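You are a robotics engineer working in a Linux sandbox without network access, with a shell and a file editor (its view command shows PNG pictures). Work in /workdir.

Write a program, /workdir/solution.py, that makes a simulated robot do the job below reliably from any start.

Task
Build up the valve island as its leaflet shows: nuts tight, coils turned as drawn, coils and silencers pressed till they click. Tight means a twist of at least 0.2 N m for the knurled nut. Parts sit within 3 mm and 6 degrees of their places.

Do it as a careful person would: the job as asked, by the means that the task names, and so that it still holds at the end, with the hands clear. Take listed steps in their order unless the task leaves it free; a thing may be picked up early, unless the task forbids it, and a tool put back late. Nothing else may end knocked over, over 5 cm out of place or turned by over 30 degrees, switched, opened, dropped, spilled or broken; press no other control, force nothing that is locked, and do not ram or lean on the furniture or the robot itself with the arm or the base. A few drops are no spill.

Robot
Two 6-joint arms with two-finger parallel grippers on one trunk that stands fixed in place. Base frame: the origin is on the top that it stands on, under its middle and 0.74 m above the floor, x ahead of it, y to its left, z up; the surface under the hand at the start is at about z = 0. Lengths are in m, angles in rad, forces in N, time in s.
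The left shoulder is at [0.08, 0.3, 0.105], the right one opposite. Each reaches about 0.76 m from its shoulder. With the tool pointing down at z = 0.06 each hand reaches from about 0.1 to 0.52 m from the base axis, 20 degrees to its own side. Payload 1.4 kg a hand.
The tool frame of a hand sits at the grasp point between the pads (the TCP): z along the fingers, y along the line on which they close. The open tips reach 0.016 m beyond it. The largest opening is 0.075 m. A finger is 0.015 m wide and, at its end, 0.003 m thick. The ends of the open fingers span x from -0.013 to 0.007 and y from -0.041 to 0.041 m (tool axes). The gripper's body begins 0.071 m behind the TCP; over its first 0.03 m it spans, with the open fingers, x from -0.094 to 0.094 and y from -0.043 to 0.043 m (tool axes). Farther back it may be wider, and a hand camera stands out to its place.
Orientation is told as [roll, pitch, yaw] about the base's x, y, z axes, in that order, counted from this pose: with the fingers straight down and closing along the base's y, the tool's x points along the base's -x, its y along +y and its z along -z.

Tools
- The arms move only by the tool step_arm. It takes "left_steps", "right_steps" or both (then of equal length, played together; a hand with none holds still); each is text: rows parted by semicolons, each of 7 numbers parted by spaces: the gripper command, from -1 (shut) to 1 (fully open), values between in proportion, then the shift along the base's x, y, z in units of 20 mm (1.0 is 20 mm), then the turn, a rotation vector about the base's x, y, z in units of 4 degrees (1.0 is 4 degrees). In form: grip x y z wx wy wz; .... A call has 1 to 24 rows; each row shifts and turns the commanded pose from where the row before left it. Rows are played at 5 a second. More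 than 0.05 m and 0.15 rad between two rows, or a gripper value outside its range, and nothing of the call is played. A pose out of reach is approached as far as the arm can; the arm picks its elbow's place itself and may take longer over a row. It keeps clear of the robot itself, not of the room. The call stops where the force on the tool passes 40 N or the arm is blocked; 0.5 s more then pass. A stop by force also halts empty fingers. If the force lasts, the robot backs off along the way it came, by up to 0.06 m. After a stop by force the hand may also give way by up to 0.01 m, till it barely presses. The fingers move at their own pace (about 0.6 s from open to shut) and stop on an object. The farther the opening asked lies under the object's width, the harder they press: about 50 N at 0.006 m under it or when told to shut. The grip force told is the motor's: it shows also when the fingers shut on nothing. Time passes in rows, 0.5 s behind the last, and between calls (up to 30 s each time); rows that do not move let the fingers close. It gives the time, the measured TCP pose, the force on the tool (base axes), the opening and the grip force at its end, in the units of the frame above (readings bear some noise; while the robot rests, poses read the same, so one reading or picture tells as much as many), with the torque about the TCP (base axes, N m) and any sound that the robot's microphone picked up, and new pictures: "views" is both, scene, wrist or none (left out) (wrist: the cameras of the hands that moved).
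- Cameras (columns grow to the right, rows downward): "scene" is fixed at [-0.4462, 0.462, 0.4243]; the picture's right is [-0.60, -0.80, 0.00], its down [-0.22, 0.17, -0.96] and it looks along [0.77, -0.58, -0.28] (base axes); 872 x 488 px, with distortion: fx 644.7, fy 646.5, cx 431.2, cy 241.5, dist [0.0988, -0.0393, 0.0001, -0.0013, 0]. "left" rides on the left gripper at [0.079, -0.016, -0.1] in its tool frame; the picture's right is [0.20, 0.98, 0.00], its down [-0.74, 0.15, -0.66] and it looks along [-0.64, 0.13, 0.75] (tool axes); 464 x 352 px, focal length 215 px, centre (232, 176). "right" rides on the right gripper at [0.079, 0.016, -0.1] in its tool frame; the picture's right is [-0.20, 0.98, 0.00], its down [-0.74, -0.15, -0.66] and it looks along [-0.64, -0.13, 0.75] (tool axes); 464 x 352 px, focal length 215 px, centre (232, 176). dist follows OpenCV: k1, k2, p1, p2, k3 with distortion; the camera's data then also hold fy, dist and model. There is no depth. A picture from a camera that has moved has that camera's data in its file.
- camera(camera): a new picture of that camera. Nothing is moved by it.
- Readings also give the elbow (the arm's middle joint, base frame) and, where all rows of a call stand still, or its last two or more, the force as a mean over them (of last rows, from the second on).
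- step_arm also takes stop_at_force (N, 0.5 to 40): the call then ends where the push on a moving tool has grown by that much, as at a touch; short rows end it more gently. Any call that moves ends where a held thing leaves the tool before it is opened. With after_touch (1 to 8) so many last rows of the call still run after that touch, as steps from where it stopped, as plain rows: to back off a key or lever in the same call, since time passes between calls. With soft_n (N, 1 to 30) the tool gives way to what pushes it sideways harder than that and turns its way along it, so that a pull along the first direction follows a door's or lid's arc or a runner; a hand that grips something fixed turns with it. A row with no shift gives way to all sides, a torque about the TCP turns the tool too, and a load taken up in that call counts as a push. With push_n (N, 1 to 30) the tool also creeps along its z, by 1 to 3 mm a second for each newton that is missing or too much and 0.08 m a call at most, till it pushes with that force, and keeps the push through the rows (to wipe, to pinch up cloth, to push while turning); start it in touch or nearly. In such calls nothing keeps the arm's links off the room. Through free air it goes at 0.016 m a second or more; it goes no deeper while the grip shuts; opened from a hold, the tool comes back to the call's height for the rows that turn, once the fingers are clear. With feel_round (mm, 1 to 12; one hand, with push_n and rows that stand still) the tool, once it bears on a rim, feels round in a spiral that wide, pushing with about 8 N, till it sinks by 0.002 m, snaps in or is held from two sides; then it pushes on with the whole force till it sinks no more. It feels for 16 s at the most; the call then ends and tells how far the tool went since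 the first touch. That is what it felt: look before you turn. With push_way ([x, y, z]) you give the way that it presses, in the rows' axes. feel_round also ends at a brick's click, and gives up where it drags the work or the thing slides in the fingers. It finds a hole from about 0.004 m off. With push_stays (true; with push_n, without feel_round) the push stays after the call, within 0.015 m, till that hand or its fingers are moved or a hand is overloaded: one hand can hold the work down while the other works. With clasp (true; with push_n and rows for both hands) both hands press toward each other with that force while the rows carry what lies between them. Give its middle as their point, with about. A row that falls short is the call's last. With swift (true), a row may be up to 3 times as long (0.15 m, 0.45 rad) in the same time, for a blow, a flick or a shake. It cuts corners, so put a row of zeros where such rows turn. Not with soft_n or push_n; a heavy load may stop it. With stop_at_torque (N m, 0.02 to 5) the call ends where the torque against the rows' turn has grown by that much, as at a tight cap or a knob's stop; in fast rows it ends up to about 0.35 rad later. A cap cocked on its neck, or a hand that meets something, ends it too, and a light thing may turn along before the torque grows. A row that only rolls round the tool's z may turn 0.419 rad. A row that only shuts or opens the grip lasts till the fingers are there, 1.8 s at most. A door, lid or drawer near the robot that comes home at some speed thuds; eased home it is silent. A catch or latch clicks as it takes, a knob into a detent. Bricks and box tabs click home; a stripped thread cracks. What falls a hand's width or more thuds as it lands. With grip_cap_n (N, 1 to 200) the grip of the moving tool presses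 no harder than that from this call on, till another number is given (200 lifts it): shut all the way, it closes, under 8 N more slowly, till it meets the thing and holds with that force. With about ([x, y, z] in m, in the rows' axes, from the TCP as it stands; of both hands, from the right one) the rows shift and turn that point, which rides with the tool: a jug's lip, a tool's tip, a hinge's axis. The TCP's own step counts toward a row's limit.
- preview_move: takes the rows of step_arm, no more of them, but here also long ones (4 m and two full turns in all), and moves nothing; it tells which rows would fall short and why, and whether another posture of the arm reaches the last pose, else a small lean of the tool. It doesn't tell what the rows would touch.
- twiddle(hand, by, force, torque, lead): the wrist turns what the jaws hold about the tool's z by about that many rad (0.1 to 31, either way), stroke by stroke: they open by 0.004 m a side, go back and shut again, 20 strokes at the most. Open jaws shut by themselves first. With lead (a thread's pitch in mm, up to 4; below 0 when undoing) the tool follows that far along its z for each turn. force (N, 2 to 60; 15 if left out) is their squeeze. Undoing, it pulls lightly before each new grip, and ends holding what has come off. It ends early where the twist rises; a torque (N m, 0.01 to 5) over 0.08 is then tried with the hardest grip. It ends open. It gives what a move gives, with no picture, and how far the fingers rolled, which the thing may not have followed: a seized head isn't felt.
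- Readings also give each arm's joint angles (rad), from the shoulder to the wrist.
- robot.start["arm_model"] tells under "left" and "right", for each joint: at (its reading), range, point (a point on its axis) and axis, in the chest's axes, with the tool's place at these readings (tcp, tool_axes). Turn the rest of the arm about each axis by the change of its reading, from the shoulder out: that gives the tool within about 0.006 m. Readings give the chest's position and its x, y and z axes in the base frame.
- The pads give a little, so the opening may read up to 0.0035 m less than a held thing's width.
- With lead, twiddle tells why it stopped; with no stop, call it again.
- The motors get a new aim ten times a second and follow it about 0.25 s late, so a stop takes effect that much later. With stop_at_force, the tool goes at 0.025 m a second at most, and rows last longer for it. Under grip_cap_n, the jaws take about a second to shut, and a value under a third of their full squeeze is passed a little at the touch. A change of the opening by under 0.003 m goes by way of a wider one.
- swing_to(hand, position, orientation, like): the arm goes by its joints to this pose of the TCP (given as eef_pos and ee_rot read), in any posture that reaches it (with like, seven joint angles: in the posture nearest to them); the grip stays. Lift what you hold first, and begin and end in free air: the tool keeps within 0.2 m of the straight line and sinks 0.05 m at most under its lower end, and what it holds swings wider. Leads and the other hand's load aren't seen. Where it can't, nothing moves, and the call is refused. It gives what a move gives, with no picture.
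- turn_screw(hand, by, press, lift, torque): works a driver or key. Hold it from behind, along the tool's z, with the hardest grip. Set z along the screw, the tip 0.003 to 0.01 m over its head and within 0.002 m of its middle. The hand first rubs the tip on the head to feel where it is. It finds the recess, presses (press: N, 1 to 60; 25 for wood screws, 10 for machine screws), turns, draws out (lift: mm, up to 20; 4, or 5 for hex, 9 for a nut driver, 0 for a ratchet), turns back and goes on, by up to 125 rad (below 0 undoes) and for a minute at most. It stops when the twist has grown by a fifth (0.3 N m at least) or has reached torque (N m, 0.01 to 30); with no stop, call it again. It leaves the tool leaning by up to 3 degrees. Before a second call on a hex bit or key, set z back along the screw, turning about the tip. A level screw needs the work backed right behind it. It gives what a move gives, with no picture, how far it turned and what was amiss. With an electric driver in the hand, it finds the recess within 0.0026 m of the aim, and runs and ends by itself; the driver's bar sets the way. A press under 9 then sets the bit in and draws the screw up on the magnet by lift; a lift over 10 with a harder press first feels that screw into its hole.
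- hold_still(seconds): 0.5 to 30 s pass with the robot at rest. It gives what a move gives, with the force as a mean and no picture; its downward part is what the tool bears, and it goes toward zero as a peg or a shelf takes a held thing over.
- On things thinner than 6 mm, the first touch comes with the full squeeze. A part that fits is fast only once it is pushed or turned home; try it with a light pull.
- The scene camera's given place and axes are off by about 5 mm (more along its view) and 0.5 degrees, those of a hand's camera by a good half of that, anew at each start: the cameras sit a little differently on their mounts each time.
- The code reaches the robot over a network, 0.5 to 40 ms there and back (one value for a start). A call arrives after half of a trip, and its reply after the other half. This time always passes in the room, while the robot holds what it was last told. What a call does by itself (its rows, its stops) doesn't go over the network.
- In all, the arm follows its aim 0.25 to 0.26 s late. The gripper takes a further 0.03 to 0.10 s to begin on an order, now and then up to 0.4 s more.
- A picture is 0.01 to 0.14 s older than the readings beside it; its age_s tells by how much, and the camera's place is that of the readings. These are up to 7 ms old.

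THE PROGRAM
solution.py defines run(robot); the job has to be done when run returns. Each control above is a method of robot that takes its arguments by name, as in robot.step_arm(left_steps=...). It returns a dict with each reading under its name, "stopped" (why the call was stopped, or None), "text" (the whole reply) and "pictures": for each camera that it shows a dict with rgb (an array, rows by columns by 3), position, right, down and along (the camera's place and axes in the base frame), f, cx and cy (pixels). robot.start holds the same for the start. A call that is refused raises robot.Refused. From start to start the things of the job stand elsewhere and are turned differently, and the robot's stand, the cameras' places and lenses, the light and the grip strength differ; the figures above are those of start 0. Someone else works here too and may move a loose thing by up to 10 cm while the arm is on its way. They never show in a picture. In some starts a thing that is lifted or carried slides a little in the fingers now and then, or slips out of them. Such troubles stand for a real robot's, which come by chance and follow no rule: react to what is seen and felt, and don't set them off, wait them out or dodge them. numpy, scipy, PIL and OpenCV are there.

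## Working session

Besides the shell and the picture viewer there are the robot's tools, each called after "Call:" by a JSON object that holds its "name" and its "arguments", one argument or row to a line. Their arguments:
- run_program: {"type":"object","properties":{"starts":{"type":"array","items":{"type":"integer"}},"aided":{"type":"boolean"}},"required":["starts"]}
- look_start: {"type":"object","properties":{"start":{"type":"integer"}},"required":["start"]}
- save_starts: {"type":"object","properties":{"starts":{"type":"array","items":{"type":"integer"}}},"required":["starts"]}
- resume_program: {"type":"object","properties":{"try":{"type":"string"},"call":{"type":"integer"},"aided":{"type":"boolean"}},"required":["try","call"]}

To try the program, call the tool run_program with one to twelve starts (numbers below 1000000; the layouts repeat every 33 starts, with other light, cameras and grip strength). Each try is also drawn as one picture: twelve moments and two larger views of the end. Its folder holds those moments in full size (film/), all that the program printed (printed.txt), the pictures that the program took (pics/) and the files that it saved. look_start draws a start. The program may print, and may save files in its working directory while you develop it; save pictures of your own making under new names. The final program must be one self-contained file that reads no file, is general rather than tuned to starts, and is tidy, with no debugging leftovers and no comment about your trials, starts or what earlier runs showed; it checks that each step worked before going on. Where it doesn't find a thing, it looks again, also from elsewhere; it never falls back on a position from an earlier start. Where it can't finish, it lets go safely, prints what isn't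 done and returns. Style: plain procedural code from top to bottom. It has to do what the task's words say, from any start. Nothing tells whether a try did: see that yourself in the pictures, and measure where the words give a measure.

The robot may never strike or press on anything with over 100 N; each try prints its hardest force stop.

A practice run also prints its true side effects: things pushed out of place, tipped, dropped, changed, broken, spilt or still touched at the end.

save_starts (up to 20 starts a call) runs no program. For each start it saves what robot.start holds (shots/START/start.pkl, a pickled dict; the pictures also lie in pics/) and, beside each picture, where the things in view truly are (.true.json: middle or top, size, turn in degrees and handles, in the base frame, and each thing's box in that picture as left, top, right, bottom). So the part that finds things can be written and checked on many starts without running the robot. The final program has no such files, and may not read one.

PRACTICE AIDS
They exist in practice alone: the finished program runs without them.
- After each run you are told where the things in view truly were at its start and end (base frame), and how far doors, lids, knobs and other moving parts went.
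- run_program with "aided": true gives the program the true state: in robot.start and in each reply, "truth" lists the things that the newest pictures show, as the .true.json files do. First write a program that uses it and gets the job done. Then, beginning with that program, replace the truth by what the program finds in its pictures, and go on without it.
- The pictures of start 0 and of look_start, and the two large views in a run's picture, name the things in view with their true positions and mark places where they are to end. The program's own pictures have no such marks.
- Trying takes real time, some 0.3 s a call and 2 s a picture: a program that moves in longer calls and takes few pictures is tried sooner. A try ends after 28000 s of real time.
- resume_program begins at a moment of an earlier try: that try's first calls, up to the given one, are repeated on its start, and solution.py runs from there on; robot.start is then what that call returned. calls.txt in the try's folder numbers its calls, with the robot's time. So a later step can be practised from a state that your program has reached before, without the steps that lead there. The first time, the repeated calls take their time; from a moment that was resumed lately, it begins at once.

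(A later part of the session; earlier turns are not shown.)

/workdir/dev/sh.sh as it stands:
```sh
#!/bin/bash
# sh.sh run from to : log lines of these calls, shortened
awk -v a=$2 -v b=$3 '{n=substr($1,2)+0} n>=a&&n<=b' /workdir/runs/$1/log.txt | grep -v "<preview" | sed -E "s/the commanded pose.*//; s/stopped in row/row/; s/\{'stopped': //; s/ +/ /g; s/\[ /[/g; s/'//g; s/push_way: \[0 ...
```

```bash
cd /workdir; cat src/60_look.py src/65_find.py src/67_hunt.py
```

```text
# ---------------------------------------------------------------- looking round

TABLE_TONE = np.array([-0.31, 0.0], np.float32)


def tones(rgb):
    """Red and blue against green, as logarithms."""
    level = np.log(cv2.GaussianBlur(np.asarray(rgb, np.float32), (0, 0), 0.9) + 6)
    return level[..., ::2] - level[..., 1:2]


def balance_colours(hand, rgb):
    """Finds a camera's colour cast from the grey gripper and the table."""
    tone = tones(rgb)
    off = tone - TABLE_TONE
    table = norm(off - np.median(tone[300:340, 120:340], axis=(0, 1))) < 0.15
    ARMS[hand]["cast"] = np.median(off[table], axis=0) if table.any() else np.zeros(2, np.float32)


def look(hand, picture=None):
    """A picture of the hand's camera, with all that is needed to use it later."""
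    rgb = (picture or WORLD["robot"].camera(camera=hand)["pictures"][hand])["rgb"]
    rgb = np.ascontiguousarray(rgb, np.uint8)
    arm = ARMS[hand]
    if "cast" not in arm:
        balance_colours(hand, rgb)
    view = {"hand": hand, "rgb": rgb, "image": cv2.GaussianBlur(rgb.astype(np.float32), (0, 0), 0.6),
            "joints": arm["joints"], "width": arm["width"], "tone": tones(rgb) - arm["cast"]}
    into, robot = inv(camera_pose(view)), np.zeros(SIZE, np.uint8)
    own = arm_balls(hand, links(arm["base"], joints(hand)))
    for ball in placed(into, np.vstack([POLE, whole_arm(OTHER[hand]), *own])):
        if ball[2] > 0.02:
            cv2.circle(robot, pixels(ball[:3]).astype(int).tolist(), int((ball[3] + 0.003) * FOCAL / ball[2]), 1, -1)
    view["mask"] = gripper_mask(hand, arm["width"]) | robot
    table, green = (norm(view["tone"] - TABLE_TONE) < 0.15) & (view["mask"] == 0), view["image"][..., 1]
    view["light"] = green / (np.median(green[table]) if table.any() else 100)
    view["table"] = (table & (view["light"] > 0.38)).astype(np.uint8)
    view["colours"] = colours(view)
    view["edges"] = cv2.Canny(view["image"].round().astype(np.uint8), 20, 45, L2gradient=True) > 0
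    return view


def in_sight(camera, mask, P, far):
    """Which points a camera sees from near enough and steeply enough, and their pixels."""
    Q = apply(inv(camera), P)
    uv, distance = pixels(Q), norm(Q)
    seen = in_picture(uv, 6) & (distance < far) & (camera[2, 3] - P[..., 2] > 0.45 * distance)
    return seen & (sample(mask, uv) == 0), uv


def footprint(T, solids, margin):
    """The cells of the map that lie under the solids or near them."""
    cells = (apply(T, np.vstack(solids))[:, 1::-1] - GRID[0, 0, 1::-1]) / CELL
    under = cv2.fillConvexPoly(np.zeros(GRID.shape[:2], np.uint8), cv2.convexHull(np.rint(cells).astype(np.int32)), 1)
    return grown(under, round(margin / CELL)) > 0


def map_table():
    """Maps where bare table was seen. Wide stretches without any may hold something tall, and the arms keep off."""
    bare, looks = np.zeros(GRID.shape[:2], bool), np.zeros(GRID.shape[:2])
    for view in WORLD["views"]:
        camera = camera_pose(view)
        seen, uv = in_sight(camera, view["mask"], GRID, 0.6)
        bare |= seen & (sample(cv2.erode(view["table"], np.ones((5, 5), np.uint8)), uv) > 0)
        looks += in_sight(camera, grown(view["mask"], 10), GRID, 0.45)[0] * view["fresh"]
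    known = bare | (GRID[..., 0] < 0.33) & (np.abs(GRID[..., 1]) < 0.39) | (norm(np.abs(GRID) - (0, 0.3, 0)) < 0.16)
    for T, model in things():
        known |= footprint(T, model["solids"], 0.04)
    wide = grown(cv2.distanceTransform((~known).astype(np.uint8), cv2.DIST_L2, 5) > 9, 13) & ~known
    inside, outside = (cv2.distanceTransform(cells, cv2.DIST_L2, 5) for cells in (wide, 1 - wide))
    WORLD.update(bare=bare, looks=looks, open=(outside - inside) * CELL)


def go_and_look(hand, merit, least):
    """Looks from the posture whose camera pose has the most merit, if that is worth it."""
    ARMS[hand]["grip"] = OPEN
    arm, chance, space = ARMS[hand], WORLD["chance"], room(hand)
    Q = chance.uniform((-1.9, -0.7, 0.8, -0.75, -0.25, -1.95), (1.9, 0.9, 2.4, 0.25, 0.25, 1.95), (1500, 6))
    Q[:, 3] += np.pi - Q[:, 1] - Q[:, 2]
    poses = [(q, forward(arm["base"], q)) for q in Q[Q[:, 3] < 1.42]]
    rated = [(merit(T @ arm["mount"]), q) for q, T in poses if 0.095 < T[2, 3] < 0.26]
    rated = sorted((r for r in rated if r[0] > least), key=lambda r: -r[0] / (6 + norm(r[1] - joints(hand))))
    for q in itertools.islice((q for _, q in rated if clearance(space, q) > 0.025), 3):
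        if travel(hand, q, 0.025):
            return look(hand)
    return None


def keep(view):
    """Adds a view to what is known of the table."""
    WORLD["views"].append(view)
    view["fresh"] = True
    found = all(part["state"] != "placed" for part in WORLD["parts"]) and find_manifold(view)
    if found:
        add_sighting(view, found)
        if WORLD["manifold"] is None:
            seen = camera_pose(view) @ found["pose"]
            WORLD["manifold"] = frame(rz(yaw_of(seen)), (*seen[:2, 3], MANIFOLD_TOP))
        calibrate()
    map_table()


def sweep(hand):
    """Looks over the arm's half of the table until all of it was seen twice."""
    mask, cells = grown(gripper_mask(hand, OPEN), 10), GRID[::3, ::3]
    half = (cells[..., 0] > 0) & (cells[..., 1] * SIDE[hand] > -0.03) & (norm(cells - BASES[hand]) < 0.68)
    half &= norm(cells - BASES[hand] * (1, 1, 0)) > 0.06
    for _ in range(14):
        looks, inside = WORLD["looks"][::3, ::3], WORLD["open"][::3, ::3]
        need = half * ((looks == 0) * (inside > -0.06) + (inside > 0.01) * (2 - looks).clip(0) ** 2)
        P, need = cells[need > 0], need[need > 0]
        view = len(P) and go_and_look(hand, lambda camera: need @ in_sight(camera, mask, P, 0.45)[0], 10)
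        if not view:
            break
        keep(view)


def look_at(hand, point, distance, earlier=()):
    """Looks at a point from about this distance, and otherwise than from the earlier camera poses."""
    mask = grown(gripper_mask(hand, OPEN), 20)

    def merit(camera):
        seen, uv = in_sight(camera, mask, np.array([point]), 0.45)
        novelty = min([1.0] + [norm(delta(camera, other) * (5, 5, 5, 1, 1, 1)) for other in earlier if seen[0]])
        off = np.r_[(uv[0] - (232, 100)) / (200, 110), (norm(camera[:3, 3] - point) - distance) / 0.12]
        return seen[0] * novelty / (1 + off @ off)

    return go_and_look(hand, merit, 0.02)


def survey():
    """Draws both arms back, calibrates them and maps the table."""
    first = {hand: look(hand, WORLD["robot"].start["pictures"][hand]) for hand in SIDE}
    for hand in SIDE:
        play(hand, [forward(BASES[hand], q) for q in between(joints(hand), DRAWN_BACK, 0.06)])
    for hand in SIDE:
        view = look(hand)
        calibrate_mount(hand, [first[hand], view])
        keep(look(hand, view))
    for hand in SIDE:
        sweep(hand)
        park(hand)
    for hand in SIDE if WORLD["manifold"] is not None else ():
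        calibrate_mount(hand, [view for view in WORLD["views"] if view["hand"] == hand])
        for _ in range(6):
            earlier = [camera_pose(s) for s in WORLD["sightings"] if s["hand"] == hand and norm(s["pose"][:3, 3]) < 0.3]
            view = len(earlier) < 6 and look_at(hand, WORLD["manifold"][:3, 3], 0.19, earlier)
            if not view:
                break
            keep(view)
        park(hand)


# ---------------------------------------------------------------- finding the leaflet and the parts

def find_leaflet():
    """Finds the leaflet's board from the notch that its foot leaves in the bare table, then from its edges."""
    bare, guesses = WORLD["bare"].astype(np.float32), []
    around = np.stack(np.meshgrid(*[np.arange(-32, 33) * CELL] * 2, indexing="ij"), -1)
    for yaw in yaw_of(WORLD["manifold"]) + np.radians(np.arange(-40, 41)):
        x, y = np.moveaxis(around @ rz(yaw)[:2, :2], -1, 0)
        beyond = np.maximum(-x, np.abs(y) - 0.21)
        kernel = np.sign(beyond) * (np.abs(beyond) < 0.03) * (x < 0.12)
        match = cv2.filter2D(bare, -1, kernel / (kernel > 0).sum())
        guesses.append((match.max(), frame(rz(yaw), GRID.reshape(-1, 3)[match.argmax()])))
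    match, foot = max(guesses, key=lambda guess: guess[0])
    fits = [(view, fit(view["image"], view["mask"], SHAPES["leaflet"], inv(camera_pose(view)) @ foot @ LEAFLET_LEAN,
                       spread(4, 4, 2, 0.4, 0.4, 0.8), (6, 4, 3, 2))) for view in WORLD["views"]]
    steps = [delta(foot, camera_pose(view) @ f["pose"] @ inv(LEAFLET_LEAN))
             for view, f in fits if f["score"] > 0.7 and f["count"] > 80]
    log('leaflet', match, foot[:2, 3], np.degrees(yaw_of(foot)), len(steps))  # DEV
    if match > 0.6 and len(steps) > 3:
        WORLD["leaflet"] = moved(foot, np.median(steps, axis=0) * (1, 1, 0, 0, 0, 1)) @ LEAFLET_LEAN


def colours(view):
    """For each colour of the parts, the pixels that have it."""
    red, blue = np.moveaxis(view["tone"], -1, 0)
    out = {"blue": blue > 0.25, "yellow": blue < -0.28, "red": (red > 0.2) & (blue >= -0.28)}
    dark = view["light"] < 0.55 * cv2.morphologyEx(view["light"].clip(0, 1.2), cv2.MORPH_CLOSE, np.ones((81, 81)))
    gaudy = cv2.morphologyEx(sum(out.values()).astype(np.uint8), cv2.MORPH_OPEN, np.ones((3, 3)))
    out["grey"] = ((norm(view["tone"] - TABLE_TONE) > 0.15) | dark) & (grown(gaudy, 2) == 0)
    return {colour: cv2.morphologyEx(found.astype(np.uint8), cv2.MORPH_CLOSE, np.ones((5, 5)))
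            for colour, found in out.items()}


def covered(view, but):
    """The pixels where the robot or a known thing is in the picture."""
    into, mask = inv(camera_pose(view)), np.zeros(SIZE, np.uint8)
    for T, model in things(but):
        paint(mask, (SHAPES["leaflet"] if model is LEAFLET_STAND else model)["solids"], into @ T)
    return grown(mask, 3) | view["mask"]


def place_of(part):
    return apply(part["pose"], middle(part["kind"]))


def settled(kind, pose):
    """The nearest pose in which the part rests flat on the table, or None if it is far from any."""
    for lying in (lying @ spin for lying in RESTS[kind] for spin in spins(kind)):
        flat = pose @ inv(lying)
        if tilt_of(flat) < 0.1 and abs(flat[2, 3]) < 0.01:
            return frame(rz(yaw_of(flat)), apply(pose, middle(kind)) * (1, 1, 0)) @ lying
    return None


def fit_lying(view, mask, part, slack, reaches):
    """Fits a part that lies about where it is thought to.

    Gives a find: the part's pose, how sure that is, and a weight that falls with edges that the part can't explain.
    """
    camera, kind = camera_pose(view), part["kind"]
    lever = twists(part["pose"], shift(*place_of(part)))
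    turn = 0.01 if kind in ROUND and abs(part["pose"][2, 2]) > 0.9 else 2 * slack
    found = fit(view["image"], mask, SHAPES[kind], inv(camera) @ part["pose"],
                lever @ spread(slack, slack, 1.5, 0.4, 0.4, turn) @ lever.T, reaches)
    figure = paint(np.zeros(SIZE, np.uint8), SHAPES[kind]["solids"], found["pose"])
    inside, outside = (view["colours"][part["colour"]][(area > 0) & (mask == 0)]
                       for area in (figure, grown(figure, 5) - grown(figure, 2)))
    likeness = inside.sum() / (len(inside) + 1) - outside.sum() / (len(outside) + 1)
    sure = found["score"] * np.clip(likeness / 0.6, 0, 1) * min(1, found["seen"] / 0.7)
    own = traced(SHAPES[kind], found["pose"])[view["edges"] & (grown(figure, 1) > mask)]
    return {"kind": kind, "colour": part["colour"], "pose": camera @ found["pose"], "sure": sure,
            "weight": (max(0.0, sure - 0.3) * (own.sum() + 1) / (len(own) + 1)) ** 2 * np.sqrt(found["count"])}


def lay_over(view, mask, blob, kind, pose):
    """Shifts a part over the table till its figure lies on the blob. Gives how well they agree, and the pose."""
    camera, goal = camera_pose(view), cv2.moments(blob)
    for _ in range(2):
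        figure = paint(np.zeros(SIZE, np.uint8), SHAPES[kind]["solids"], inv(camera) @ pose) & ~mask
        uv = np.array([(m["m10"], m["m01"]) / np.float64(m["m00"] + 1e-6) for m in (goal, cv2.moments(figure))])
        there, here = on_plane(camera, uv, apply(pose, middle(kind))[2])
        pose = shift(*(there - here)) @ pose
    return cv2.countNonZero(figure & blob) / cv2.countNonZero(figure | blob), pose


def spot(view, mask, wanted, fallen):
    """The finds of the wanted parts in a view; with `fallen`, also of those that don't stand upright."""
    camera, finds = camera_pose(view), []
    for colour, kind in sorted({(part["colour"], part["kind"]) for part in wanted}):
        count, labels, stats, centres = cv2.connectedComponentsWithStats(view["colours"][colour] & ~mask)
        places = on_plane(camera, np.nan_to_num(centres), middle(kind)[2])
        near = in_sight(camera, np.zeros(SIZE, np.uint8), places, 0.48)[0]
        for label in (k for k in range(1, count) if near[k] and stats[k, 4] > 30):
            blob, place = (labels == label).astype(np.uint8), shift(*places[label, :2])
            size = paint(np.zeros(SIZE, np.uint8), SHAPES[kind]["solids"], inv(camera) @ place).sum()
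            for lying in RESTS[kind][:None if fallen else 1] if 0.3 * size < stats[label, 4] < 2.8 * size else ():
                guesses = [lay_over(view, mask, blob, kind, place @ frame(rz(yaw)) @ lying) for yaw in yaws(kind, lying)]
                fits = [fit_lying(view, mask, {"kind": kind, "colour": colour, "pose": pose}, 5, (5, 3, 2, 2))
                        for overlap, pose in sorted(guesses, key=lambda g: -g[0])[:8 if fallen else 4] if overlap > 0.4]
                finds += sorted((f for f in fits if f["sure"] > 0.4), key=lambda f: -f["weight"])[:1 + fallen]
    return finds


def yaws(kind, lying):
    """The turns about the vertical that make a difference for a part that lies so."""
    return [0.0] if kind in ROUND and abs(lying[2, 2]) > 0.9 else np.radians(np.arange(0, 360, 15))


def apart(kind, A, B):
    """How far two poses of a part are from each other, with its turn counted at 3 cm from its middle."""
    axes = [2] if kind in ROUND else [0, 2]
    return norm((A - B)[:3] @ np.r_[middle(kind), 1]) + 0.03 * norm((A - B)[:3, axes].T).max()


def gather(views, wanted, fallen):
    """Tries each different find of any view in all views that show its place. Gives them, the weightiest first."""
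    masks = [covered(view, [part for part in WORLD["parts"] if part["state"] == "loose"]) for view in views]
    finds, out = [find for view, mask in zip(views, masks) for find in spot(view, mask, wanted, fallen)], []
    for find in sorted(finds, key=lambda find: -find["weight"]):
        if not any(alike(find, other) and apart(find["kind"], find["pose"], other["pose"]) < 0.015 for other in out):
            weights = [fit_lying(view, mask, find, 5, (6, 4, 3, 2, 2))["weight"] for view, mask in zip(views, masks)
                       if in_sight(camera_pose(view), view["mask"], place_of(find)[None], 0.48)[0][0]]
            out.append(dict(find, weight=max(find["weight"], sum(weights))))
    return sorted(out, key=lambda find: -find["weight"])


def take_stock(views, fallen):
    """Gives each part whose place isn't known the surest find of its sort that is not another part."""
    lost = [part for part in WORLD["parts"] if part["state"] == "lost"]
    for find in gather(views, lost, fallen):
        taken = any(norm(place_of(part) - place_of(find)) < 0.022 for part in WORLD["parts"] if part["state"] == "loose")
        part = next((part for part in lost if part["state"] == "lost" and alike(part, find)), None)
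        if part and not taken and find["weight"] > 0.9 and find["sure"] > 0.58:
            part.update(state="loose", pose=find["pose"])
            log('FOUND', part['colour'], part['kind'], place_of(part) * 1e3, 'tilt', np.degrees(tilt_of(part['pose'])), find['weight'], find['sure'])  # DEV


def alike(a, b):
    return (a["kind"], a["colour"]) == (b["kind"], b["colour"])


def search(part):
    """Looks for a lost part: first round its last place, then over the whole table. Tells whether it was found."""
    views = []
    if part["pose"] is not None:
        last = place_of(part) * (1, 1, 0)
        hand = min(SIDE, key=lambda hand: norm(BASES[hand] - last))
        park(OTHER[hand])
        for aside in ((0, 0, 0), (0, 0, 0), (0.08, 0, 0), (0, 0.08, 0), (-0.08, 0, 0), (0, -0.08, 0)):
            views += filter(None, [look_at(hand, last + aside, 0.24, [camera_pose(view) for view in views])])
            if len(views) > 1:
                take_stock(views, True)
            if part["state"] == "loose":
                return True
    for view in WORLD["views"]:
        view["fresh"] = False
    map_table()
    for hand in SIDE:
        park(OTHER[hand])
        sweep(hand)
    take_stock([view for view in WORLD["views"] if view["fresh"]], True)
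    return part["state"] == "loose"


# ---------------------------------------------------------------- finding a part that lies anyhow on or by the island

def known_scene(camera, colour):
    """For each pixel: how far off the known things are, whether they may show this colour, and their edges."""
    rays = np.dstack([(np.mgrid[:SIZE[0], :SIZE[1]].T[..., ::-1].swapaxes(0, 1) - CENTRE) / FOCAL, np.ones(SIZE)])
    depth, coloured, edges = np.ones(SIZE), np.zeros(SIZE, bool), np.zeros(SIZE, np.uint8)
    for T, model in things():
        X = inv(camera) @ T
        own = next((part["colour"] for part in WORLD["parts"] if part["pose"] is T), "grey")
        for k, (P, E) in enumerate(zip(model["solids"], model["planes"])):
            at, E = np.nonzero(paint(np.zeros(SIZE, np.uint8), [P], X)), E @ inv(X)
            slope = rays[at] @ E[:, :3].T
            distance = np.where(slope < -1e-6, -E[:, 3] / np.minimum(slope, -1e-6), 0).max(1)
            shows = "grey" if model is SHAPES["valve"] and k else own
            coloured[at] = np.where(distance < depth[at], shows == colour or model is FITTINGS or model is LEAFLET_STAND, coloured[at])
            depth[at] = np.minimum(depth[at], distance)
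    return depth, coloured


def clues(view, colour):
    """For each pixel, how much it speaks for a strange part of this colour, and how far off the known things are."""
    camera = camera_pose(view)
    depth, coloured = known_scene(camera, colour)
    view["known"] = grown(traced(island_shape(), inv(camera) @ WORLD["manifold"]), 1)
    others = [part for part in WORLD["parts"] if part["state"] == "loose"]
    busy = np.zeros(SIZE, np.uint8)
    for T, model in things():
        if model is not SHAPES["manifold"]:
            paint(busy, model["solids"][model is SHAPES["valve"]:], inv(camera) @ T)
    strange = view["edges"] & ((view["known"] | view["mask"]) == 0)
    edgy = np.exp(-(cv2.distanceTransform((~strange).astype(np.uint8), cv2.DIST_L2, 5) / 2.5) ** 2)
    like = grown(view["colours"][colour], 1) > 0
    evidence = np.where(like, 0.8 * (grown(coloured, 2) == 0) - 0.3, -1.0) + edgy * np.where(grown(busy, 2), 0.4, 1.0)
    evidence[(view["mask"] > 0) | np.pad(np.zeros(np.subtract(SIZE, 2), bool), 1, constant_values=True)] = 0
    return np.dstack([cv2.GaussianBlur(evidence, (0, 0), 1.0) * (evidence != 0), depth]).astype(np.float32)


def likely_poses(part, views, centre):
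    """Breeds poses of the part round a point that suit the clues of all views and rest on what is there."""
    kind, chance = part["kind"], np.random.default_rng(0)
    cloud = (chance.permutation(part_balls(kind))[:64, :3] - middle(kind)).astype(np.float32)
    maps = [(inv(camera_pose(view)).astype(np.float32), clues(view, part["colour"])) for view in views]
    relief = np.zeros((600, 600), np.float32)
    for P in sorted((apply(T, P) for T, model in things() for P in model["solids"]), key=lambda P: P[:, 2].max()):
        cv2.fillConvexPoly(relief, cv2.convexHull(((P - centre)[:, :2] * 1000 + 300).astype(np.int32)), P[:, 2].max())
    relief = cv2.erode(relief, np.ones((3, 3)))

    def rate(turns, places):
        P = cloud @ turns.as_matrix().astype(np.float32).swapaxes(1, 2) + places[:, None].astype(np.float32)
        over = P[..., 2] - sample(relief, (P - centre)[..., :2] * 1000 + 300)
        total = -2 * (over < -0.003).mean(1) - 30 * (over.min(1) - 0.005).clip(0)
        for into, clue in maps:
            Q = apply(into, P)
            evidence, depth = np.moveaxis(sample(clue, pixels(Q)), -1, 0)
            total += (evidence * (Q[..., 2] < depth + 0.002)).mean(1) / len(maps)
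        return total

    turns = Rotation.random(30000, chance)
    places = chance.uniform((-0.12, -0.12, 0.005), (0.12, 0.12, 0.1), (30000, 3)) + centre * (1, 1, 0)
    for stray, wobble in ((5, 1.5), (4, 1.0), (3, 0.6), (2, 0.3), (1.5, 0.2), (1, 0.1), (0.7, 0.06), (0, 0)):
        best = np.argsort(-rate(turns, places))[:3000]
        axes = turns[best].as_matrix()[:, :, [2] if kind in ROUND else [0, 2]]
        crowd = np.tril(cdist(places[best], places[best]) < 0.012, -1).sum(1)
        niches = np.c_[places[best] / 0.008, axes.reshape(len(best), -1) / 0.5]
        best = best[np.argsort(np.arange(len(best)) + 3 * crowd + 400 * np.tril(cdist(niches, niches) < 1, -1).sum(1))]
        best = best[:300].repeat(30) if stray else best[:60]
        turns = Rotation.from_rotvec(chance.normal(0, wobble, (len(best), 3)) * chance.uniform(size=(len(best), 1))) * turns[best]
        places = places[best] + chance.normal(0, stray / 1000, (len(best), 3))
    return [frame(R, place) @ shift(*-middle(kind)) for R, place in zip(turns.as_matrix(), places)], rate


def hunt(part, views, centre):
    kind = part["kind"]
    poses, rate = likely_poses(part, views, centre)
    pictures = [(view["image"], view["mask"], inv(camera_pose(view))) for view in views]

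    def judge(pose):
        lever = twists(pose, shift(*apply(pose, middle(kind))))
        found = fit_jointly(pictures, among_things(dict(part, pose=pose)), pose, lever @ spread(4, 4, 4, 15, 15, 15) @ lever.T, (5, 4, 3, 2, 2))
        found["clue"] = rate(Rotation.from_matrix(found["pose"][None, :3, :3]), apply(found["pose"], middle(kind))[None])[0]
        found["merit"] = found["count"] / (found["points"] + 40) + 0.5 * found["clue"]
        return found

    fits = sorted(map(judge, poses), key=lambda f: -f["merit"])
    about = shift(*middle(kind))
    fits += [judge(fits[0]["pose"] @ about @ frame(R) @ inv(about)) for R in Rotation.create_group("O").as_matrix()]
    return sorted(fits, key=lambda f: -f["merit"])
```

```bash
cd /workdir; cat src/40_calib.py; cat dev/res.sh dev/resume.py dev/inject.py; cat dev/devhooks.py
```

```text
# ---------------------------------------------------------------- what is known, and the arms' calibration

MOUNTS = {
    hand: frame(np.diag([-1.0, 1, -1]) @ Rotation.from_rotvec(turn).as_matrix(), (-0.0786, -0.016 * SIDE[hand], 0.1003))
    for hand, turn in (("left", (-0.599, -0.488, 1.304)), ("right", (-0.514, -0.632, 1.690)))}
OFFSET_SPREAD = np.radians([0.7, 0.6, 0.6, 3.0, 3.0, 3.0])
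JOINT_PLAY = np.radians([0.08, 0.08, 0.1, 0.3, 0.2, 0.15])

ARMS = {}
WORLD = {}


def begin(robot):
    WORLD.clear()
    WORLD.update(robot=robot, manifold=None, sightings=[], views=[], parts=[], leaflet=None, heard="", failed=[],
                 chance=np.random.default_rng(0))
    for hand in SIDE:
        ARMS[hand] = {"offsets": np.zeros(6), "base": BASES[hand], "mount": MOUNTS[hand],
                      "finger_mount": MOUNTS[hand], "grip": OPEN, "held": None, "parked": DRAWN_BACK}
    note(robot.start)
    for arm in ARMS.values():
        arm.update(aim=arm["read"], home=arm["joints"])


def note(reply):
    """Takes over the readings of a reply."""
    for hand, arm in ARMS.items():
        arm["read"] = frame(Rotation.from_euler("xyz", reply[hand + "_ee_rot"]).as_matrix(), reply[hand + "_eef_pos"])
        s, q = SIDE[hand], reply[hand + "_joint angles"]
        told = np.array([-s * q[0], q[1], q[3], q[4], s * (q[5] - np.pi / 2), s * q[6]])
        finer = inverse(BASES[hand], arm["read"])
        arm["joints"] = finer if np.abs(finer - told).max() < 0.02 else told
        arm["width"] = reply[hand + "_width"]
        arm["force"] = np.array(reply[hand + "_ft_force"])
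        arm["torque"] = np.array(reply[hand + "_torque"])
    return reply


def joints(hand):
    return ARMS[hand]["joints"] + ARMS[hand]["offsets"]


def hand_pose(hand):
    return forward(ARMS[hand]["base"], joints(hand))


def camera_pose(view):
    arm = ARMS[view["hand"]]
    return view.get("correction", np.eye(4)) @ forward(arm["base"], view["joints"] + arm["offsets"]) @ arm["mount"]


def gripper_mask(hand, width):
    solids = [corners(box(-5, 90, -40, 40, 69, 88))]
    for side in FINGERS:
        at = finger(hand, side, width)
        solids.append(np.array([at[name] for name in ("tip", "nail", "heel", "knee", "back", "inner")]) / 1000)
        solids.append(np.array([at[name] for name in at if name not in ("tip", "nail", "heel")]
                               + [at["back"] + (30, 0, 34)]) / 1000)
    solids.append(corners(box(-6, 40, SIDE[hand] * (width * 500 - 36), SIDE[hand] * (width * 500 + 25), 63, 70)))
    return grown(paint(np.zeros(SIZE, np.uint8), solids, inv(ARMS[hand]["mount"])), 3)


def calibrate_mount(hand, views):
    """Finds where the camera sits on the hand from how it sees the open fingers."""
    nominal, nothing = inv(MOUNTS[hand]), np.zeros(SIZE, np.uint8)
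    lever = twists(np.eye(4), MOUNTS[hand])
    covariance = lever @ spread(3, 3, 4, 0.2, 0.2, 0.2) @ lever.T

    def fit_view(view, X, reaches):
        return fit(view["image"], nothing, gripper_shape(hand, view["width"]), X, covariance, reaches, nominal)

    starts = [shift(x, y, z) @ nominal for x in (-0.004, 0, 0.004) for y in (-0.004, 0, 0.004) for z in (-0.003, 0.003)]
    rough = max((fit_view(view, X, (8, 6, 4, 3, 2)) for view in views[:2] for X in starts), key=lambda f: f["score"])
    steps = [delta(MOUNTS[hand], inv(fit_view(view, rough["pose"], (3, 2, 2))["pose"])) for view in views]
    ARMS[hand]["mount"] = ARMS[hand]["finger_mount"] = moved(MOUNTS[hand], np.median(steps, axis=0))
    log('mount', hand, rough['score'], np.median(steps, axis=0) * 1e3, np.std(steps, axis=0) * 1e3)  # DEV


def twists(T, about):
    """How T moves, in its own axes, when it rides on the frame `about` and that shifts or turns."""
    R, p = T[:3, :3].T @ about[:3, :3], apply(inv(T), about[:3, 3])
    return np.block([[R, np.cross(p, R.T).T], [np.zeros((3, 3)), R]])


def joint_twists(T, hand, q):
    axes = zip(links(ARMS[hand]["base"], q + ARMS[hand]["offsets"]), (5, 4, 4, 4, 3, 5))
    return np.stack([twists(T, link)[:, axis] for link, axis in axes], axis=1)


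def add_sighting(view, found):
    """Keeps a fit of the manifold for the calibration."""
    J = joint_twists(camera_pose(view) @ found["pose"], view["hand"], view["joints"])
    covariance = np.linalg.inv(found["information"] + np.eye(6)) + J * JOINT_PLAY ** 2 @ J.T
    WORLD["sightings"].append({"hand": view["hand"], "joints": view["joints"], "pose": found["pose"],
                               "weight": np.linalg.inv(covariance + spread(0.2, 0.2, 0.2, 0.05, 0.05, 0.05))})


def calibrate():
    """Solves for the manifold's place and each arm's joint offsets, base and camera mount from all sightings."""
    unit, mount_spread = np.eye(34), np.r_[[0.0005] * 3, np.radians([0.15] * 3)]
    rows = {hand: np.split(unit[first:first + 15], [6, 9]) for hand, first in zip(ARMS, (4, 19))}
    for tolerance in (1e9, 1e9, 100, 20, 20, 20):
        M = WORLD["manifold"]
        terms = [(unit[:4], np.array([0, 0, MANIFOLD_TOP - M[2, 3], 0]), np.diag([1, 1, 0.0002 ** -2, 1]))]
        for hand, arm in ARMS.items():
            offsets, base, mount = rows[hand]
            home = frame(p=forward(arm["base"], arm["home"] + arm["offsets"])[:3, 3])
            terms += [(offsets, -arm["offsets"], np.diag(OFFSET_SPREAD ** -2)),
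                      (mount, delta(arm["mount"], arm["finger_mount"]), np.diag(mount_spread ** -2)),
                      (base + joint_twists(home, hand, arm["home"])[:3] @ offsets,
                       (forward(BASES[hand], arm["home"]) - home)[:3, 3], np.eye(3) / 0.003 ** 2)]
        for sighting in WORLD["sightings"]:
            offsets, base, mount = rows[sighting["hand"]]
            camera = camera_pose(sighting)
            seen = camera @ sighting["pose"]
            J = (joint_twists(seen, sighting["hand"], sighting["joints"]) @ offsets + twists(seen, camera) @ mount
                 + twists(seen, np.eye(4))[:, :3] @ base - np.eye(6)[:, [0, 1, 2, 5]] @ unit[:4])
            error = delta(seen, M)
            sighting["misfit"] = error @ sighting["weight"] @ error
            terms.append((J, error, sighting["weight"] / (1 + sighting["misfit"] / tolerance)))
        step = np.linalg.solve(sum(J.T @ W @ J for J, _, W in terms), sum(J.T @ W @ error for J, error, W in terms))
        WORLD["manifold"] = moved(M, np.r_[step[:3], 0, 0, step[3]])
        for hand, arm in ARMS.items():
            offsets, base, mount = (block @ step for block in rows[hand])
            arm.update(offsets=arm["offsets"] + offsets, base=arm["base"] + base, mount=moved(arm["mount"], mount))


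def on_plane(camera, uv, z):
    """The points at height z that a camera sees at these pixels."""
    rays = np.c_[(uv - CENTRE) / FOCAL, np.ones(len(uv))] @ camera[:3, :3].T
    return camera[:3, 3] + rays * ((z - camera[2, 3]) / np.minimum(rays[:, 2:], -1e-3))


def find_manifold(view):
    """Fits the bare manifold in a view, starting from the pattern of its nine ports."""
    camera, spots = camera_pose(view), dark_spots(view["rgb"])
    P = on_plane(camera, spots[:, :2], MANIFOLD_TOP)
    size = spots[:, 2] / FOCAL * apply(inv(camera), P)[:, 2]
    likely = (size > 0.006) & (size < 0.02)
    spots, z = spots[likely], P[likely, 0] + 1j * P[likely, 1]
    ports, guesses = PORTS[:, 0] + 1j * PORTS[:, 1], {}
    for (i, j), a in itertools.product(itertools.permutations(range(len(z)), 2), range(6)):
        turn = (z[j] - z[i]) / (ports[a + 3] - ports[a])
        if 0.75 < abs(turn) < 1.33:
            gap = np.abs(((ports - ports[a]) * turn + z[i])[:, None] - z)
            hit = gap.min(1) < 0.005
            if hit.sum() >= 5:
                centre = z[i] - turn * ports[a]
                guesses[tuple(np.where(hit, gap.argmin(1), -1))] = (
                    hit.sum() - gap.min(1)[hit].sum() / 0.01,
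                    frame(rz(np.angle(turn)), (centre.real, centre.imag, MANIFOLD_TOP)))
    fits = []
    for match in sorted(guesses, key=lambda m: -guesses[m][0])[:6]:
        X, match = inv(camera) @ guesses[match][1], np.array(match)

        def misfit(d):
            seen = pixels(apply(moved(X, d), PORTS[match >= 0]))
            return np.r_[(seen - spots[match[match >= 0], :2]).ravel() / 0.3, d[3:] / 0.06]

        X = moved(X, least_squares(misfit, np.zeros(6), loss="soft_l1").x)
        fits.append(fit(view["image"], view["mask"], SHAPES["manifold"], X, spread(10, 10, 10, 3, 3, 3), (5, 4, 3, 2, 2)))
    fits = [f for f in fits if f["score"] > 0.62 and f["count"] > 150 and tilt_of(camera @ f["pose"]) < 0.25]
    return max(fits, key=lambda f: f["score"], default=None)


#!/bin/bash
# res.sh RUN CALL NSTEPS [extra]: builds a program that goes on from that call (a MOVE line's call, or the end)
echo "_RESUME=('$1',$2,$3)" > /tmp/r.py; shift 3; python3 /workdir/dev/build.py /workdir/dev/resume.py /tmp/r.py "$@"


def run(robot):
    import pickle
    st, L, A, W, S = pickle.load(open('/workdir/runs/%s/log.pkl' % _RESUME[0], 'rb'))
    if _RESUME[1] in S: A, W = pickle.loads(S[_RESUME[1]])
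    ARMS.update(A); WORLD.update(W); WORLD['robot'] = robot; WORLD['views'] = []
    for k, v in (('strays', []),): WORLD.setdefault(k, v)
    _bare = WORLD['bare']; _map = map_table
    def _m():
        o = WORLD['open']; _map(); WORLD['bare'] |= _bare; WORLD['open'] = o
    globals()['map_table'] = _m
    note([r for n, _, _, r in L if n <= _RESUME[1] and 'left_eef_pos' in r][-1])
    steps = [s for s in leaflet_steps() if not any(p['state'] == 'placed' and np.allclose(p['seat'], s['seat']) for p in WORLD['parts'])][:_RESUME[2]]
    while steps and install(steps[0]):
        steps.pop(0)
    print('left', [s['name'] for s in steps])


# development only: lets a carried part go, to exercise the recovery
_DROP = {"left": 99, "chance": 1.0, "island": 1.0}
_play, _pick = play, pick
def pick(hand, part, grasp):
    part.pop("doom", None)
    ok = _pick(hand, part, grasp)
    rng = _DROP.setdefault("rng", np.random.default_rng(int(abs(ARMS["left"]["offsets"][3]) * 1e9)))
    if ok and _DROP["left"] > 0 and rng.uniform() < _DROP["chance"] and part["kind"] in _DROP.get("kinds", part["kind"]):
        u = rng.uniform()
        part["doom"] = ("way", rng.uniform()) if rng.uniform() > _DROP["island"] else ("end", rng.integers(1, 5)) if u < 0.6 else ("seat", rng.integers(0, 2))
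    return ok
def play(hand, aims, **options):
    arm = ARMS[hand]; part = arm["held"]
    if not part or not part.get("doom") or options:
        return _play(hand, aims, **options)
    mode, x = part["doom"]
    if mode == "seat" and (len(aims) > 4 or x > 0):
        part["doom"] = (mode, x - (len(aims) <= 4))
        return _play(hand, aims)
    k = int(x * len(aims)) if mode == "way" else max(0, len(aims) - x - 1) if mode == "end" else 0
    part["doom"] = None; _DROP["left"] -= 1
    if k > 12:
        _play(hand, aims[:k - 12]); aims = aims[k - 12:]; k = 12
    aims = (list(aims) + [aims[-1]] * 3)[:k + 3]
    steps, end = rows(hand, [arm["aim"]] + aims + [aims[-1]] * 4, 0.0)
    R = [r.split() for r in steps[hand + "_steps"].split(";")]
    for r in R[k:k + 3]: r[0] = "%.2f" % (2 * (arm["width"] + 0.009) / OPEN - 1)
    note(WORLD["robot"].step_arm(**{hand + "_steps": "; ".join(" ".join(r) for r in R)}))
    arm["aim"] = end
    log('  NOTE INJECTED', part["kind"], mode, x, arm["width"])
    return False
import pickle as _pk, time as _time, traceback as _tb
np.set_printoptions(precision=2, suppress=True, linewidth=200)
_LOG = []
_TXT = []
_N = [0]
def log(*a):
    _TXT.append('[%d] ' % _N[0] + ' '.join(('%.4g' % x if isinstance(x, (float, np.floating)) else str(x)) for x in a))
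def mm(d):
    return np.r_[np.array(d[:3]) * 1e3, np.degrees(d[3:])].round(1)
def show(name, view, *fits, k=2):
    im = cv2.resize(np.ascontiguousarray(view['rgb'][:, :, ::-1]), None, fx=k, fy=k, interpolation=cv2.INTER_CUBIC)
    for f in fits:
        if f and 'uv' in f:
            for p, g in zip(f['uv'], f['met']):
                cv2.circle(im, tuple(((p + 0.5) * k - 0.5).round().astype(int)), 1, (0, 255, 0) if g else (255, 0, 255), -1)
    cv2.imwrite('v%04d_%s.jpg' % (_N[0], name), im)
class _Spy:
    def __init__(s, r):
        s._r = r; s.start = r.start; s.Refused = r.Refused; s.truth = r.start.get('truth')
    def __getattr__(s, n):
        def f(**kw):
            _N[0] += 1
            r = getattr(s._r, n)(**kw)
            s.truth = r.get('truth', s.truth)
            _LOG.append((_N[0], n, kw, {k: v for k, v in r.items() if k != 'pictures'}))
            extra = {k: v for k, v in r.items() if not (k.startswith(('left_', 'right_', 'chest', 'left joints', 'right joints', 'stopped in')) or k in ('text', 'clock', 'pictures', 'truth', 'taken', 'stops so far')) and v is not None}
            if extra and n != 'preview_move': log('   <' + n + '>', extra)
            return r
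        return f
def _strip(x):
    if isinstance(x, dict): return {k: _strip(v) for k, v in x.items() if k not in ('robot', 'image', 'tone', 'light', 'table', 'mask', 'rgb', 'colours', 'fit')}
    if isinstance(x, list): return [_strip(v) for v in x]
    return x
_SNAP = {}
def snap():
    _SNAP[_N[0]] = _pk.dumps((_strip(ARMS), _strip({k: v for k, v in WORLD.items() if k != 'views'})))
_run = run
def run(robot):
    t = _time.time()
    try:
        _run(_Spy(robot))
    except Exception:
        log(_tb.format_exc()); print(_tb.format_exc()[-700:])
    log('real s', _time.time() - t, 'cpu', _time.process_time())
    open('log.txt', 'w').write('\n'.join(_TXT) + '\n')
    _pk.dump((robot.start, _LOG, _strip(ARMS), _strip(WORLD), _SNAP), open('log.pkl', 'wb'))
```

```bash
cd /workdir; cat dev/t26.py dev/t33.py; cat dev/ed.py; ls runs | tail -30; df -h . | tail -1
```

```text
from off import *
import sys,time
np.set_printoptions(precision=2,suppress=True,linewidth=200)
def prep(s,extra=()):
    ARMS.update(s['A']);WORLD.update(s['W']);WORLD['parts']=list(s['W']['parts'])+list(extra);V=[]
    for r in s['views']:
        ARMS[r['hand']].update(joints=r['joints'],width=r['width']);v=look(r['hand'],r);v['mask']=r['mask'];V.append(v)
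    return V,WORLD['parts'][s['j']]
def tile(V,part,pose,c,txt):
    ims=[]
    for v in V[:4]:
        C=camera_pose(v);uv=pixels(apply(inv(C),c))
        im=cv2.resize(cv2.getRectSubPix(v['rgb'][:,:,::-1].copy(),(100,100),tuple(map(float,uv))),None,fx=2,fy=2,interpolation=cv2.INTER_CUBIC)
        X=inv(C)@pose
        for p in pixels(apply(X,outline(among_things(dict(part,pose=pose)),inv(X)[:3,3],.002)[0])):
            q=((p-uv+50)*2-.5).round().astype(int)
            if 0<=q.min() and q.max()<200: im[q[1],q[0]]=(0,255,0)
        ims.append(im)
    return cv2.putText(np.hstack(ims),txt,(5,15),0,.6,(0,255,0),2)
if __name__=='__main__':
  D=pickle.load(open(sys.argv[1],'rb'));extra={}
  for i in range(int(sys.argv[2]),min(len(D),int(sys.argv[3]))):
    s=D[i];t=s['truth'];V,part=prep(s,extra.setdefault(s['run'],[]));c=place_of(part)
    if t is None: continue
    t0=time.time()
    for v in V: v['correction']=WORLD['manifold']@inv(camera_pose(v)@fit_island(v,inv(WORLD['manifold'])@shift(c[0],c[1],.05),v['mask']))
    F=hunt(part,V,c);f=F[0];pl=lambda f:apply(f['pose'],middle(part['kind']))
    rival=next((g for g in F if norm(pl(g)-pl(f))>.02),None);rel=(apply(inv(WORLD['manifold']),t['centre'])*1e3).round()
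    print(i,s['kind'],rel,t['tilt'],'| err',((pl(f)-t['centre'])*1e3).round(),'tilt %.0f merit %.2f score %.2f n %d clue %.2f rival %.2f t%.0f'%(np.degrees(tilt_of(f['pose'])),f['merit'],f['score'],f['count'],f['clue'],rival['merit'] if rival else 0,time.time()-t0),flush=True)
    if norm(pl(f)-t['centre'])<.015: extra[s['run']].append(dict(part,state='loose',pose=f['pose']))
    cv2.imwrite('/tmp/h%02d.png'%i,tile(V,part,f['pose'],pl(f),str(i)))
from t21 import *
np.set_printoptions(precision=3,suppress=True,linewidth=200)
st,L,A,W,S=pickle.load(open('/workdir/runs/020_start4/log.pkl','rb'))
ARMS.update(A);WORLD.update(W)
print([(n,name) for n,name,kw,r in L[-3:]], sum(name=='preview_move' for n,name,kw,r in L))
part=[p for p in WORLD['parts'] if p['kind']=='nut' and p['state']=='loose'][0]
near,hover=heights('nut',part['pose']);c=grasp_costs('nut',part['pose'][None],near)[0];out=[]
for h,g,s in np.argwhere(np.isfinite(c)):
    hand=list(SIDE)[h];G=GRASPS['nut'][g];T=part['pose']@spins('nut')[s]@G['pose'];sp=grasp_room(hand,part,G)
    poses=np.array([above(hand,T,hover),shift(z=near)@T,T])
    out.append((elbow_room(sp,T,near,hover),hand,G['opening'],round(np.degrees(tilt_of(T))),round(np.degrees(yaw_of(T))),np.array([clearance(sp,q) for q in posture(hand,poses)]),leeway(hand,poses)))
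print(len(out))
for o in sorted(out,key=lambda o:-o[5][1:].min())[:12]: print(*o)
import sys
def sub(f,a,b,n=1):
    p='/workdir/src/'+f;s=open(p).read()
    assert s.count(a)>=1,(f,a)
    assert n!=1 or s.count(a)==1,(f,a,s.count(a))
    open(p,'w').write(s.replace(a,b))
def func(f,name,new):
    import re
    p='/workdir/src/'+f;s=open(p).read()
    m=re.search(r'^def %s\(.*?(?=\n\n\n|\Z)'%name,s,re.S|re.M);assert m,name
    t=s[:m.start()]+new.strip('\n')+s[m.end():] if new.strip() else s[:m.start()]+s[m.end()+3:]
    open(p,'w').write(t if t.endswith('\n') else t+'\n')
017_start1
018_start15
018_start7
018_start8
018_start9
019_start10
019_start11
019_start12
019_start13
019_start4
019_start5
020_start10
020_start11
020_start12
020_start13
020_start4
020_start5
020_start6
020_start8
021_start4
022_start14
022_start15
022_start16
022_start17
022_start18
022_start19
022_start37
022_start7
022_start9
023_start17
/dev/vda        252G  5.2G   76G   7% /
```

```bash
cd /workdir; cat dev/t21.py | head -40; cat dev/off.py; tail -5 runs/023_start17/log.txt; W=170 dev/sh.sh runs/022_start17 150 160 | head; grep -c preview runs/023_start17/calls.txt
```

```text
from off import *
import time,sys
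sol.berth=lambda *a:1.0
def load(run,n):
    A,W=pickle.loads(pickle.load(open(f'/workdir/runs/{run}/log.pkl','rb'))[4][n])
    ARMS.update(A);WORLD.update(W);WORLD['views']=[]
if __name__=='__main__':
  rng=np.random.default_rng(1)
  for kind,n,k in (('valve',173,2),('nut',433,5),('coil',626,8),('silencer',626,9)):
    if len(sys.argv)>1 and kind not in sys.argv: continue
    for r,lying in enumerate(RESTS[kind]):
        if r==0: continue
        for trial in range(4):
            load('018_start15',n);step=leaflet_steps()[k]
            part=[p for p in WORLD['parts'] if alike(p,step) and p['state']=='loose'][0]
            place=[T for T in stopovers(dict(part,pose=np.eye(4))) if T[0,3]<.45][rng.integers(100)][:2,3]
            part['pose']=frame(rz(rng.uniform(0,6.28)),(*place,0))@lying;out=[]
            for _ in range(5):
                t0=time.time();m=next_move([part],step['seat'])
                if m is None: out.append('NONE t%.0f'%(time.time()-t0));break
                ln=lambda P:np.degrees(np.arcsin(-(P@m['grasp']['pose'])[2,0]))
                out.append('%s c%.1f w%.0f %.0f>%.0f tip%.0f t%.0f'%(m['hand'][0],m['cost'],m['grasp']['width']*1e3,ln(m['start']),ln(m['goal']),np.degrees(norm(delta(m['goal'],m['rest'])[3:])),time.time()-t0))
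                part['pose']=m['rest']
                if m['last']: break
            print(kind,r,(place*1e3).round(),' | '.join(out),flush=True)
import pickle,sys
import sol
from sol import *
import dv
def views(run):
    st,lg,V=dv.load(run)
    class R: start=st
    begin(R);W=[]
    for v in V:
        note(v['r']);W.append(look(v['h'],v))
    for h in SIDE: calibrate_mount(h,[w for w in W if w['hand']==h and w['width']>0.07][:8])
    for w in W: w['mask']=gripper_mask(w['hand'],w['width'])
    s=[t for t in st['truth'] if t['name']=='silencer stand'][0]['centre']
    return st,W,shift(s[0]-0.075,s[1]-0.225,0.032)
import glob
def runviews(run):
    st,L,A,W,S=pickle.load(open(f'/workdir/runs/{run}/log.pkl','rb'))
    ARMS.update(A);WORLD.update(W)
    for h in SIDE: ARMS[h].setdefault('base',BASES[h])
    files=sorted((f for f in glob.glob(f'/workdir/runs/{run}/pics/*.png') if '/000_' not in f),key=lambda f:int(f.split('/')[-1].split('_')[0]));V={};note(st)
    for n,name,kw,r in L:
        if 'left_eef_pos' in r: note(r)
        if name=='camera':
            f=files.pop(0)
            if kw['camera'] in SIDE: V[n]=look(kw['camera'],{'rgb':cv2.imread(f)[:,:,::-1]});V[n]['truth']=r.get('truth')
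    return st,V

class Lazy(dict):
    def __getitem__(s,n):
        r,h,f,t=dict.__getitem__(s,n);note(r)
        v=look(h,{'rgb':cv2.imread(f)[:,:,::-1]});v['truth']=t
        return v
    def items(s): return ((n,s[n]) for n in s)
    def truth(s,n): return dict.__getitem__(s,n)[3]
def runviews(run):
    st,L,A,W,S=pickle.load(open(f'/workdir/runs/{run}/log.pkl','rb'))
    ARMS.update(A);WORLD.update(W)
    files=sorted((f for f in glob.glob(f'/workdir/runs/{run}/pics/*.png') if '/000_' not in f),key=lambda f:int(f.split('/')[-1].split('_')[0]));V=Lazy();last=st
    for n,name,kw,r in L:
        if 'left_eef_pos' in r: last=r
        if name=='camera':
            f=files.pop(0)
            if kw['camera'] in SIDE: V[n]=(last,kw['camera'],f,r.get('truth'))
    return st,V
[492] play left 1 {} lag [ 0.  -0.2  0.4 -0.   0.  -0. ] F [ 0.3 -0.4  0. ] T [-0.01  0.02  0.01] w 0.0461 0.1
[493] play left 12 {} lag [-0.1 -1.6 -0.6  0.1 -0.1  0.1] F [-0.2 -0.3 -1.2] T [0.05 0.   0.03] w 0.0461 0
[644] play left 12 {} lag [-0.8  0.1  0.8 -0.   0.  -0.1] F [1.4 0.4 0.8] T [-0.05 -0.02 -0.01] w 0.0461 0
[685] play left 1 {} lag [-0.2 -0.8 -0.6 -0.2  0.2 -0.1] F [-0.6  0.5 -0.5] T [-0.02  0.04 -0.01] w 0.0461 0
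[735] real s 136.5 cpu 7.508
720awk: fatal: cannot open file `/workdir/runs/runs/022_start17/log.txt' for reading: No such file or directory
```

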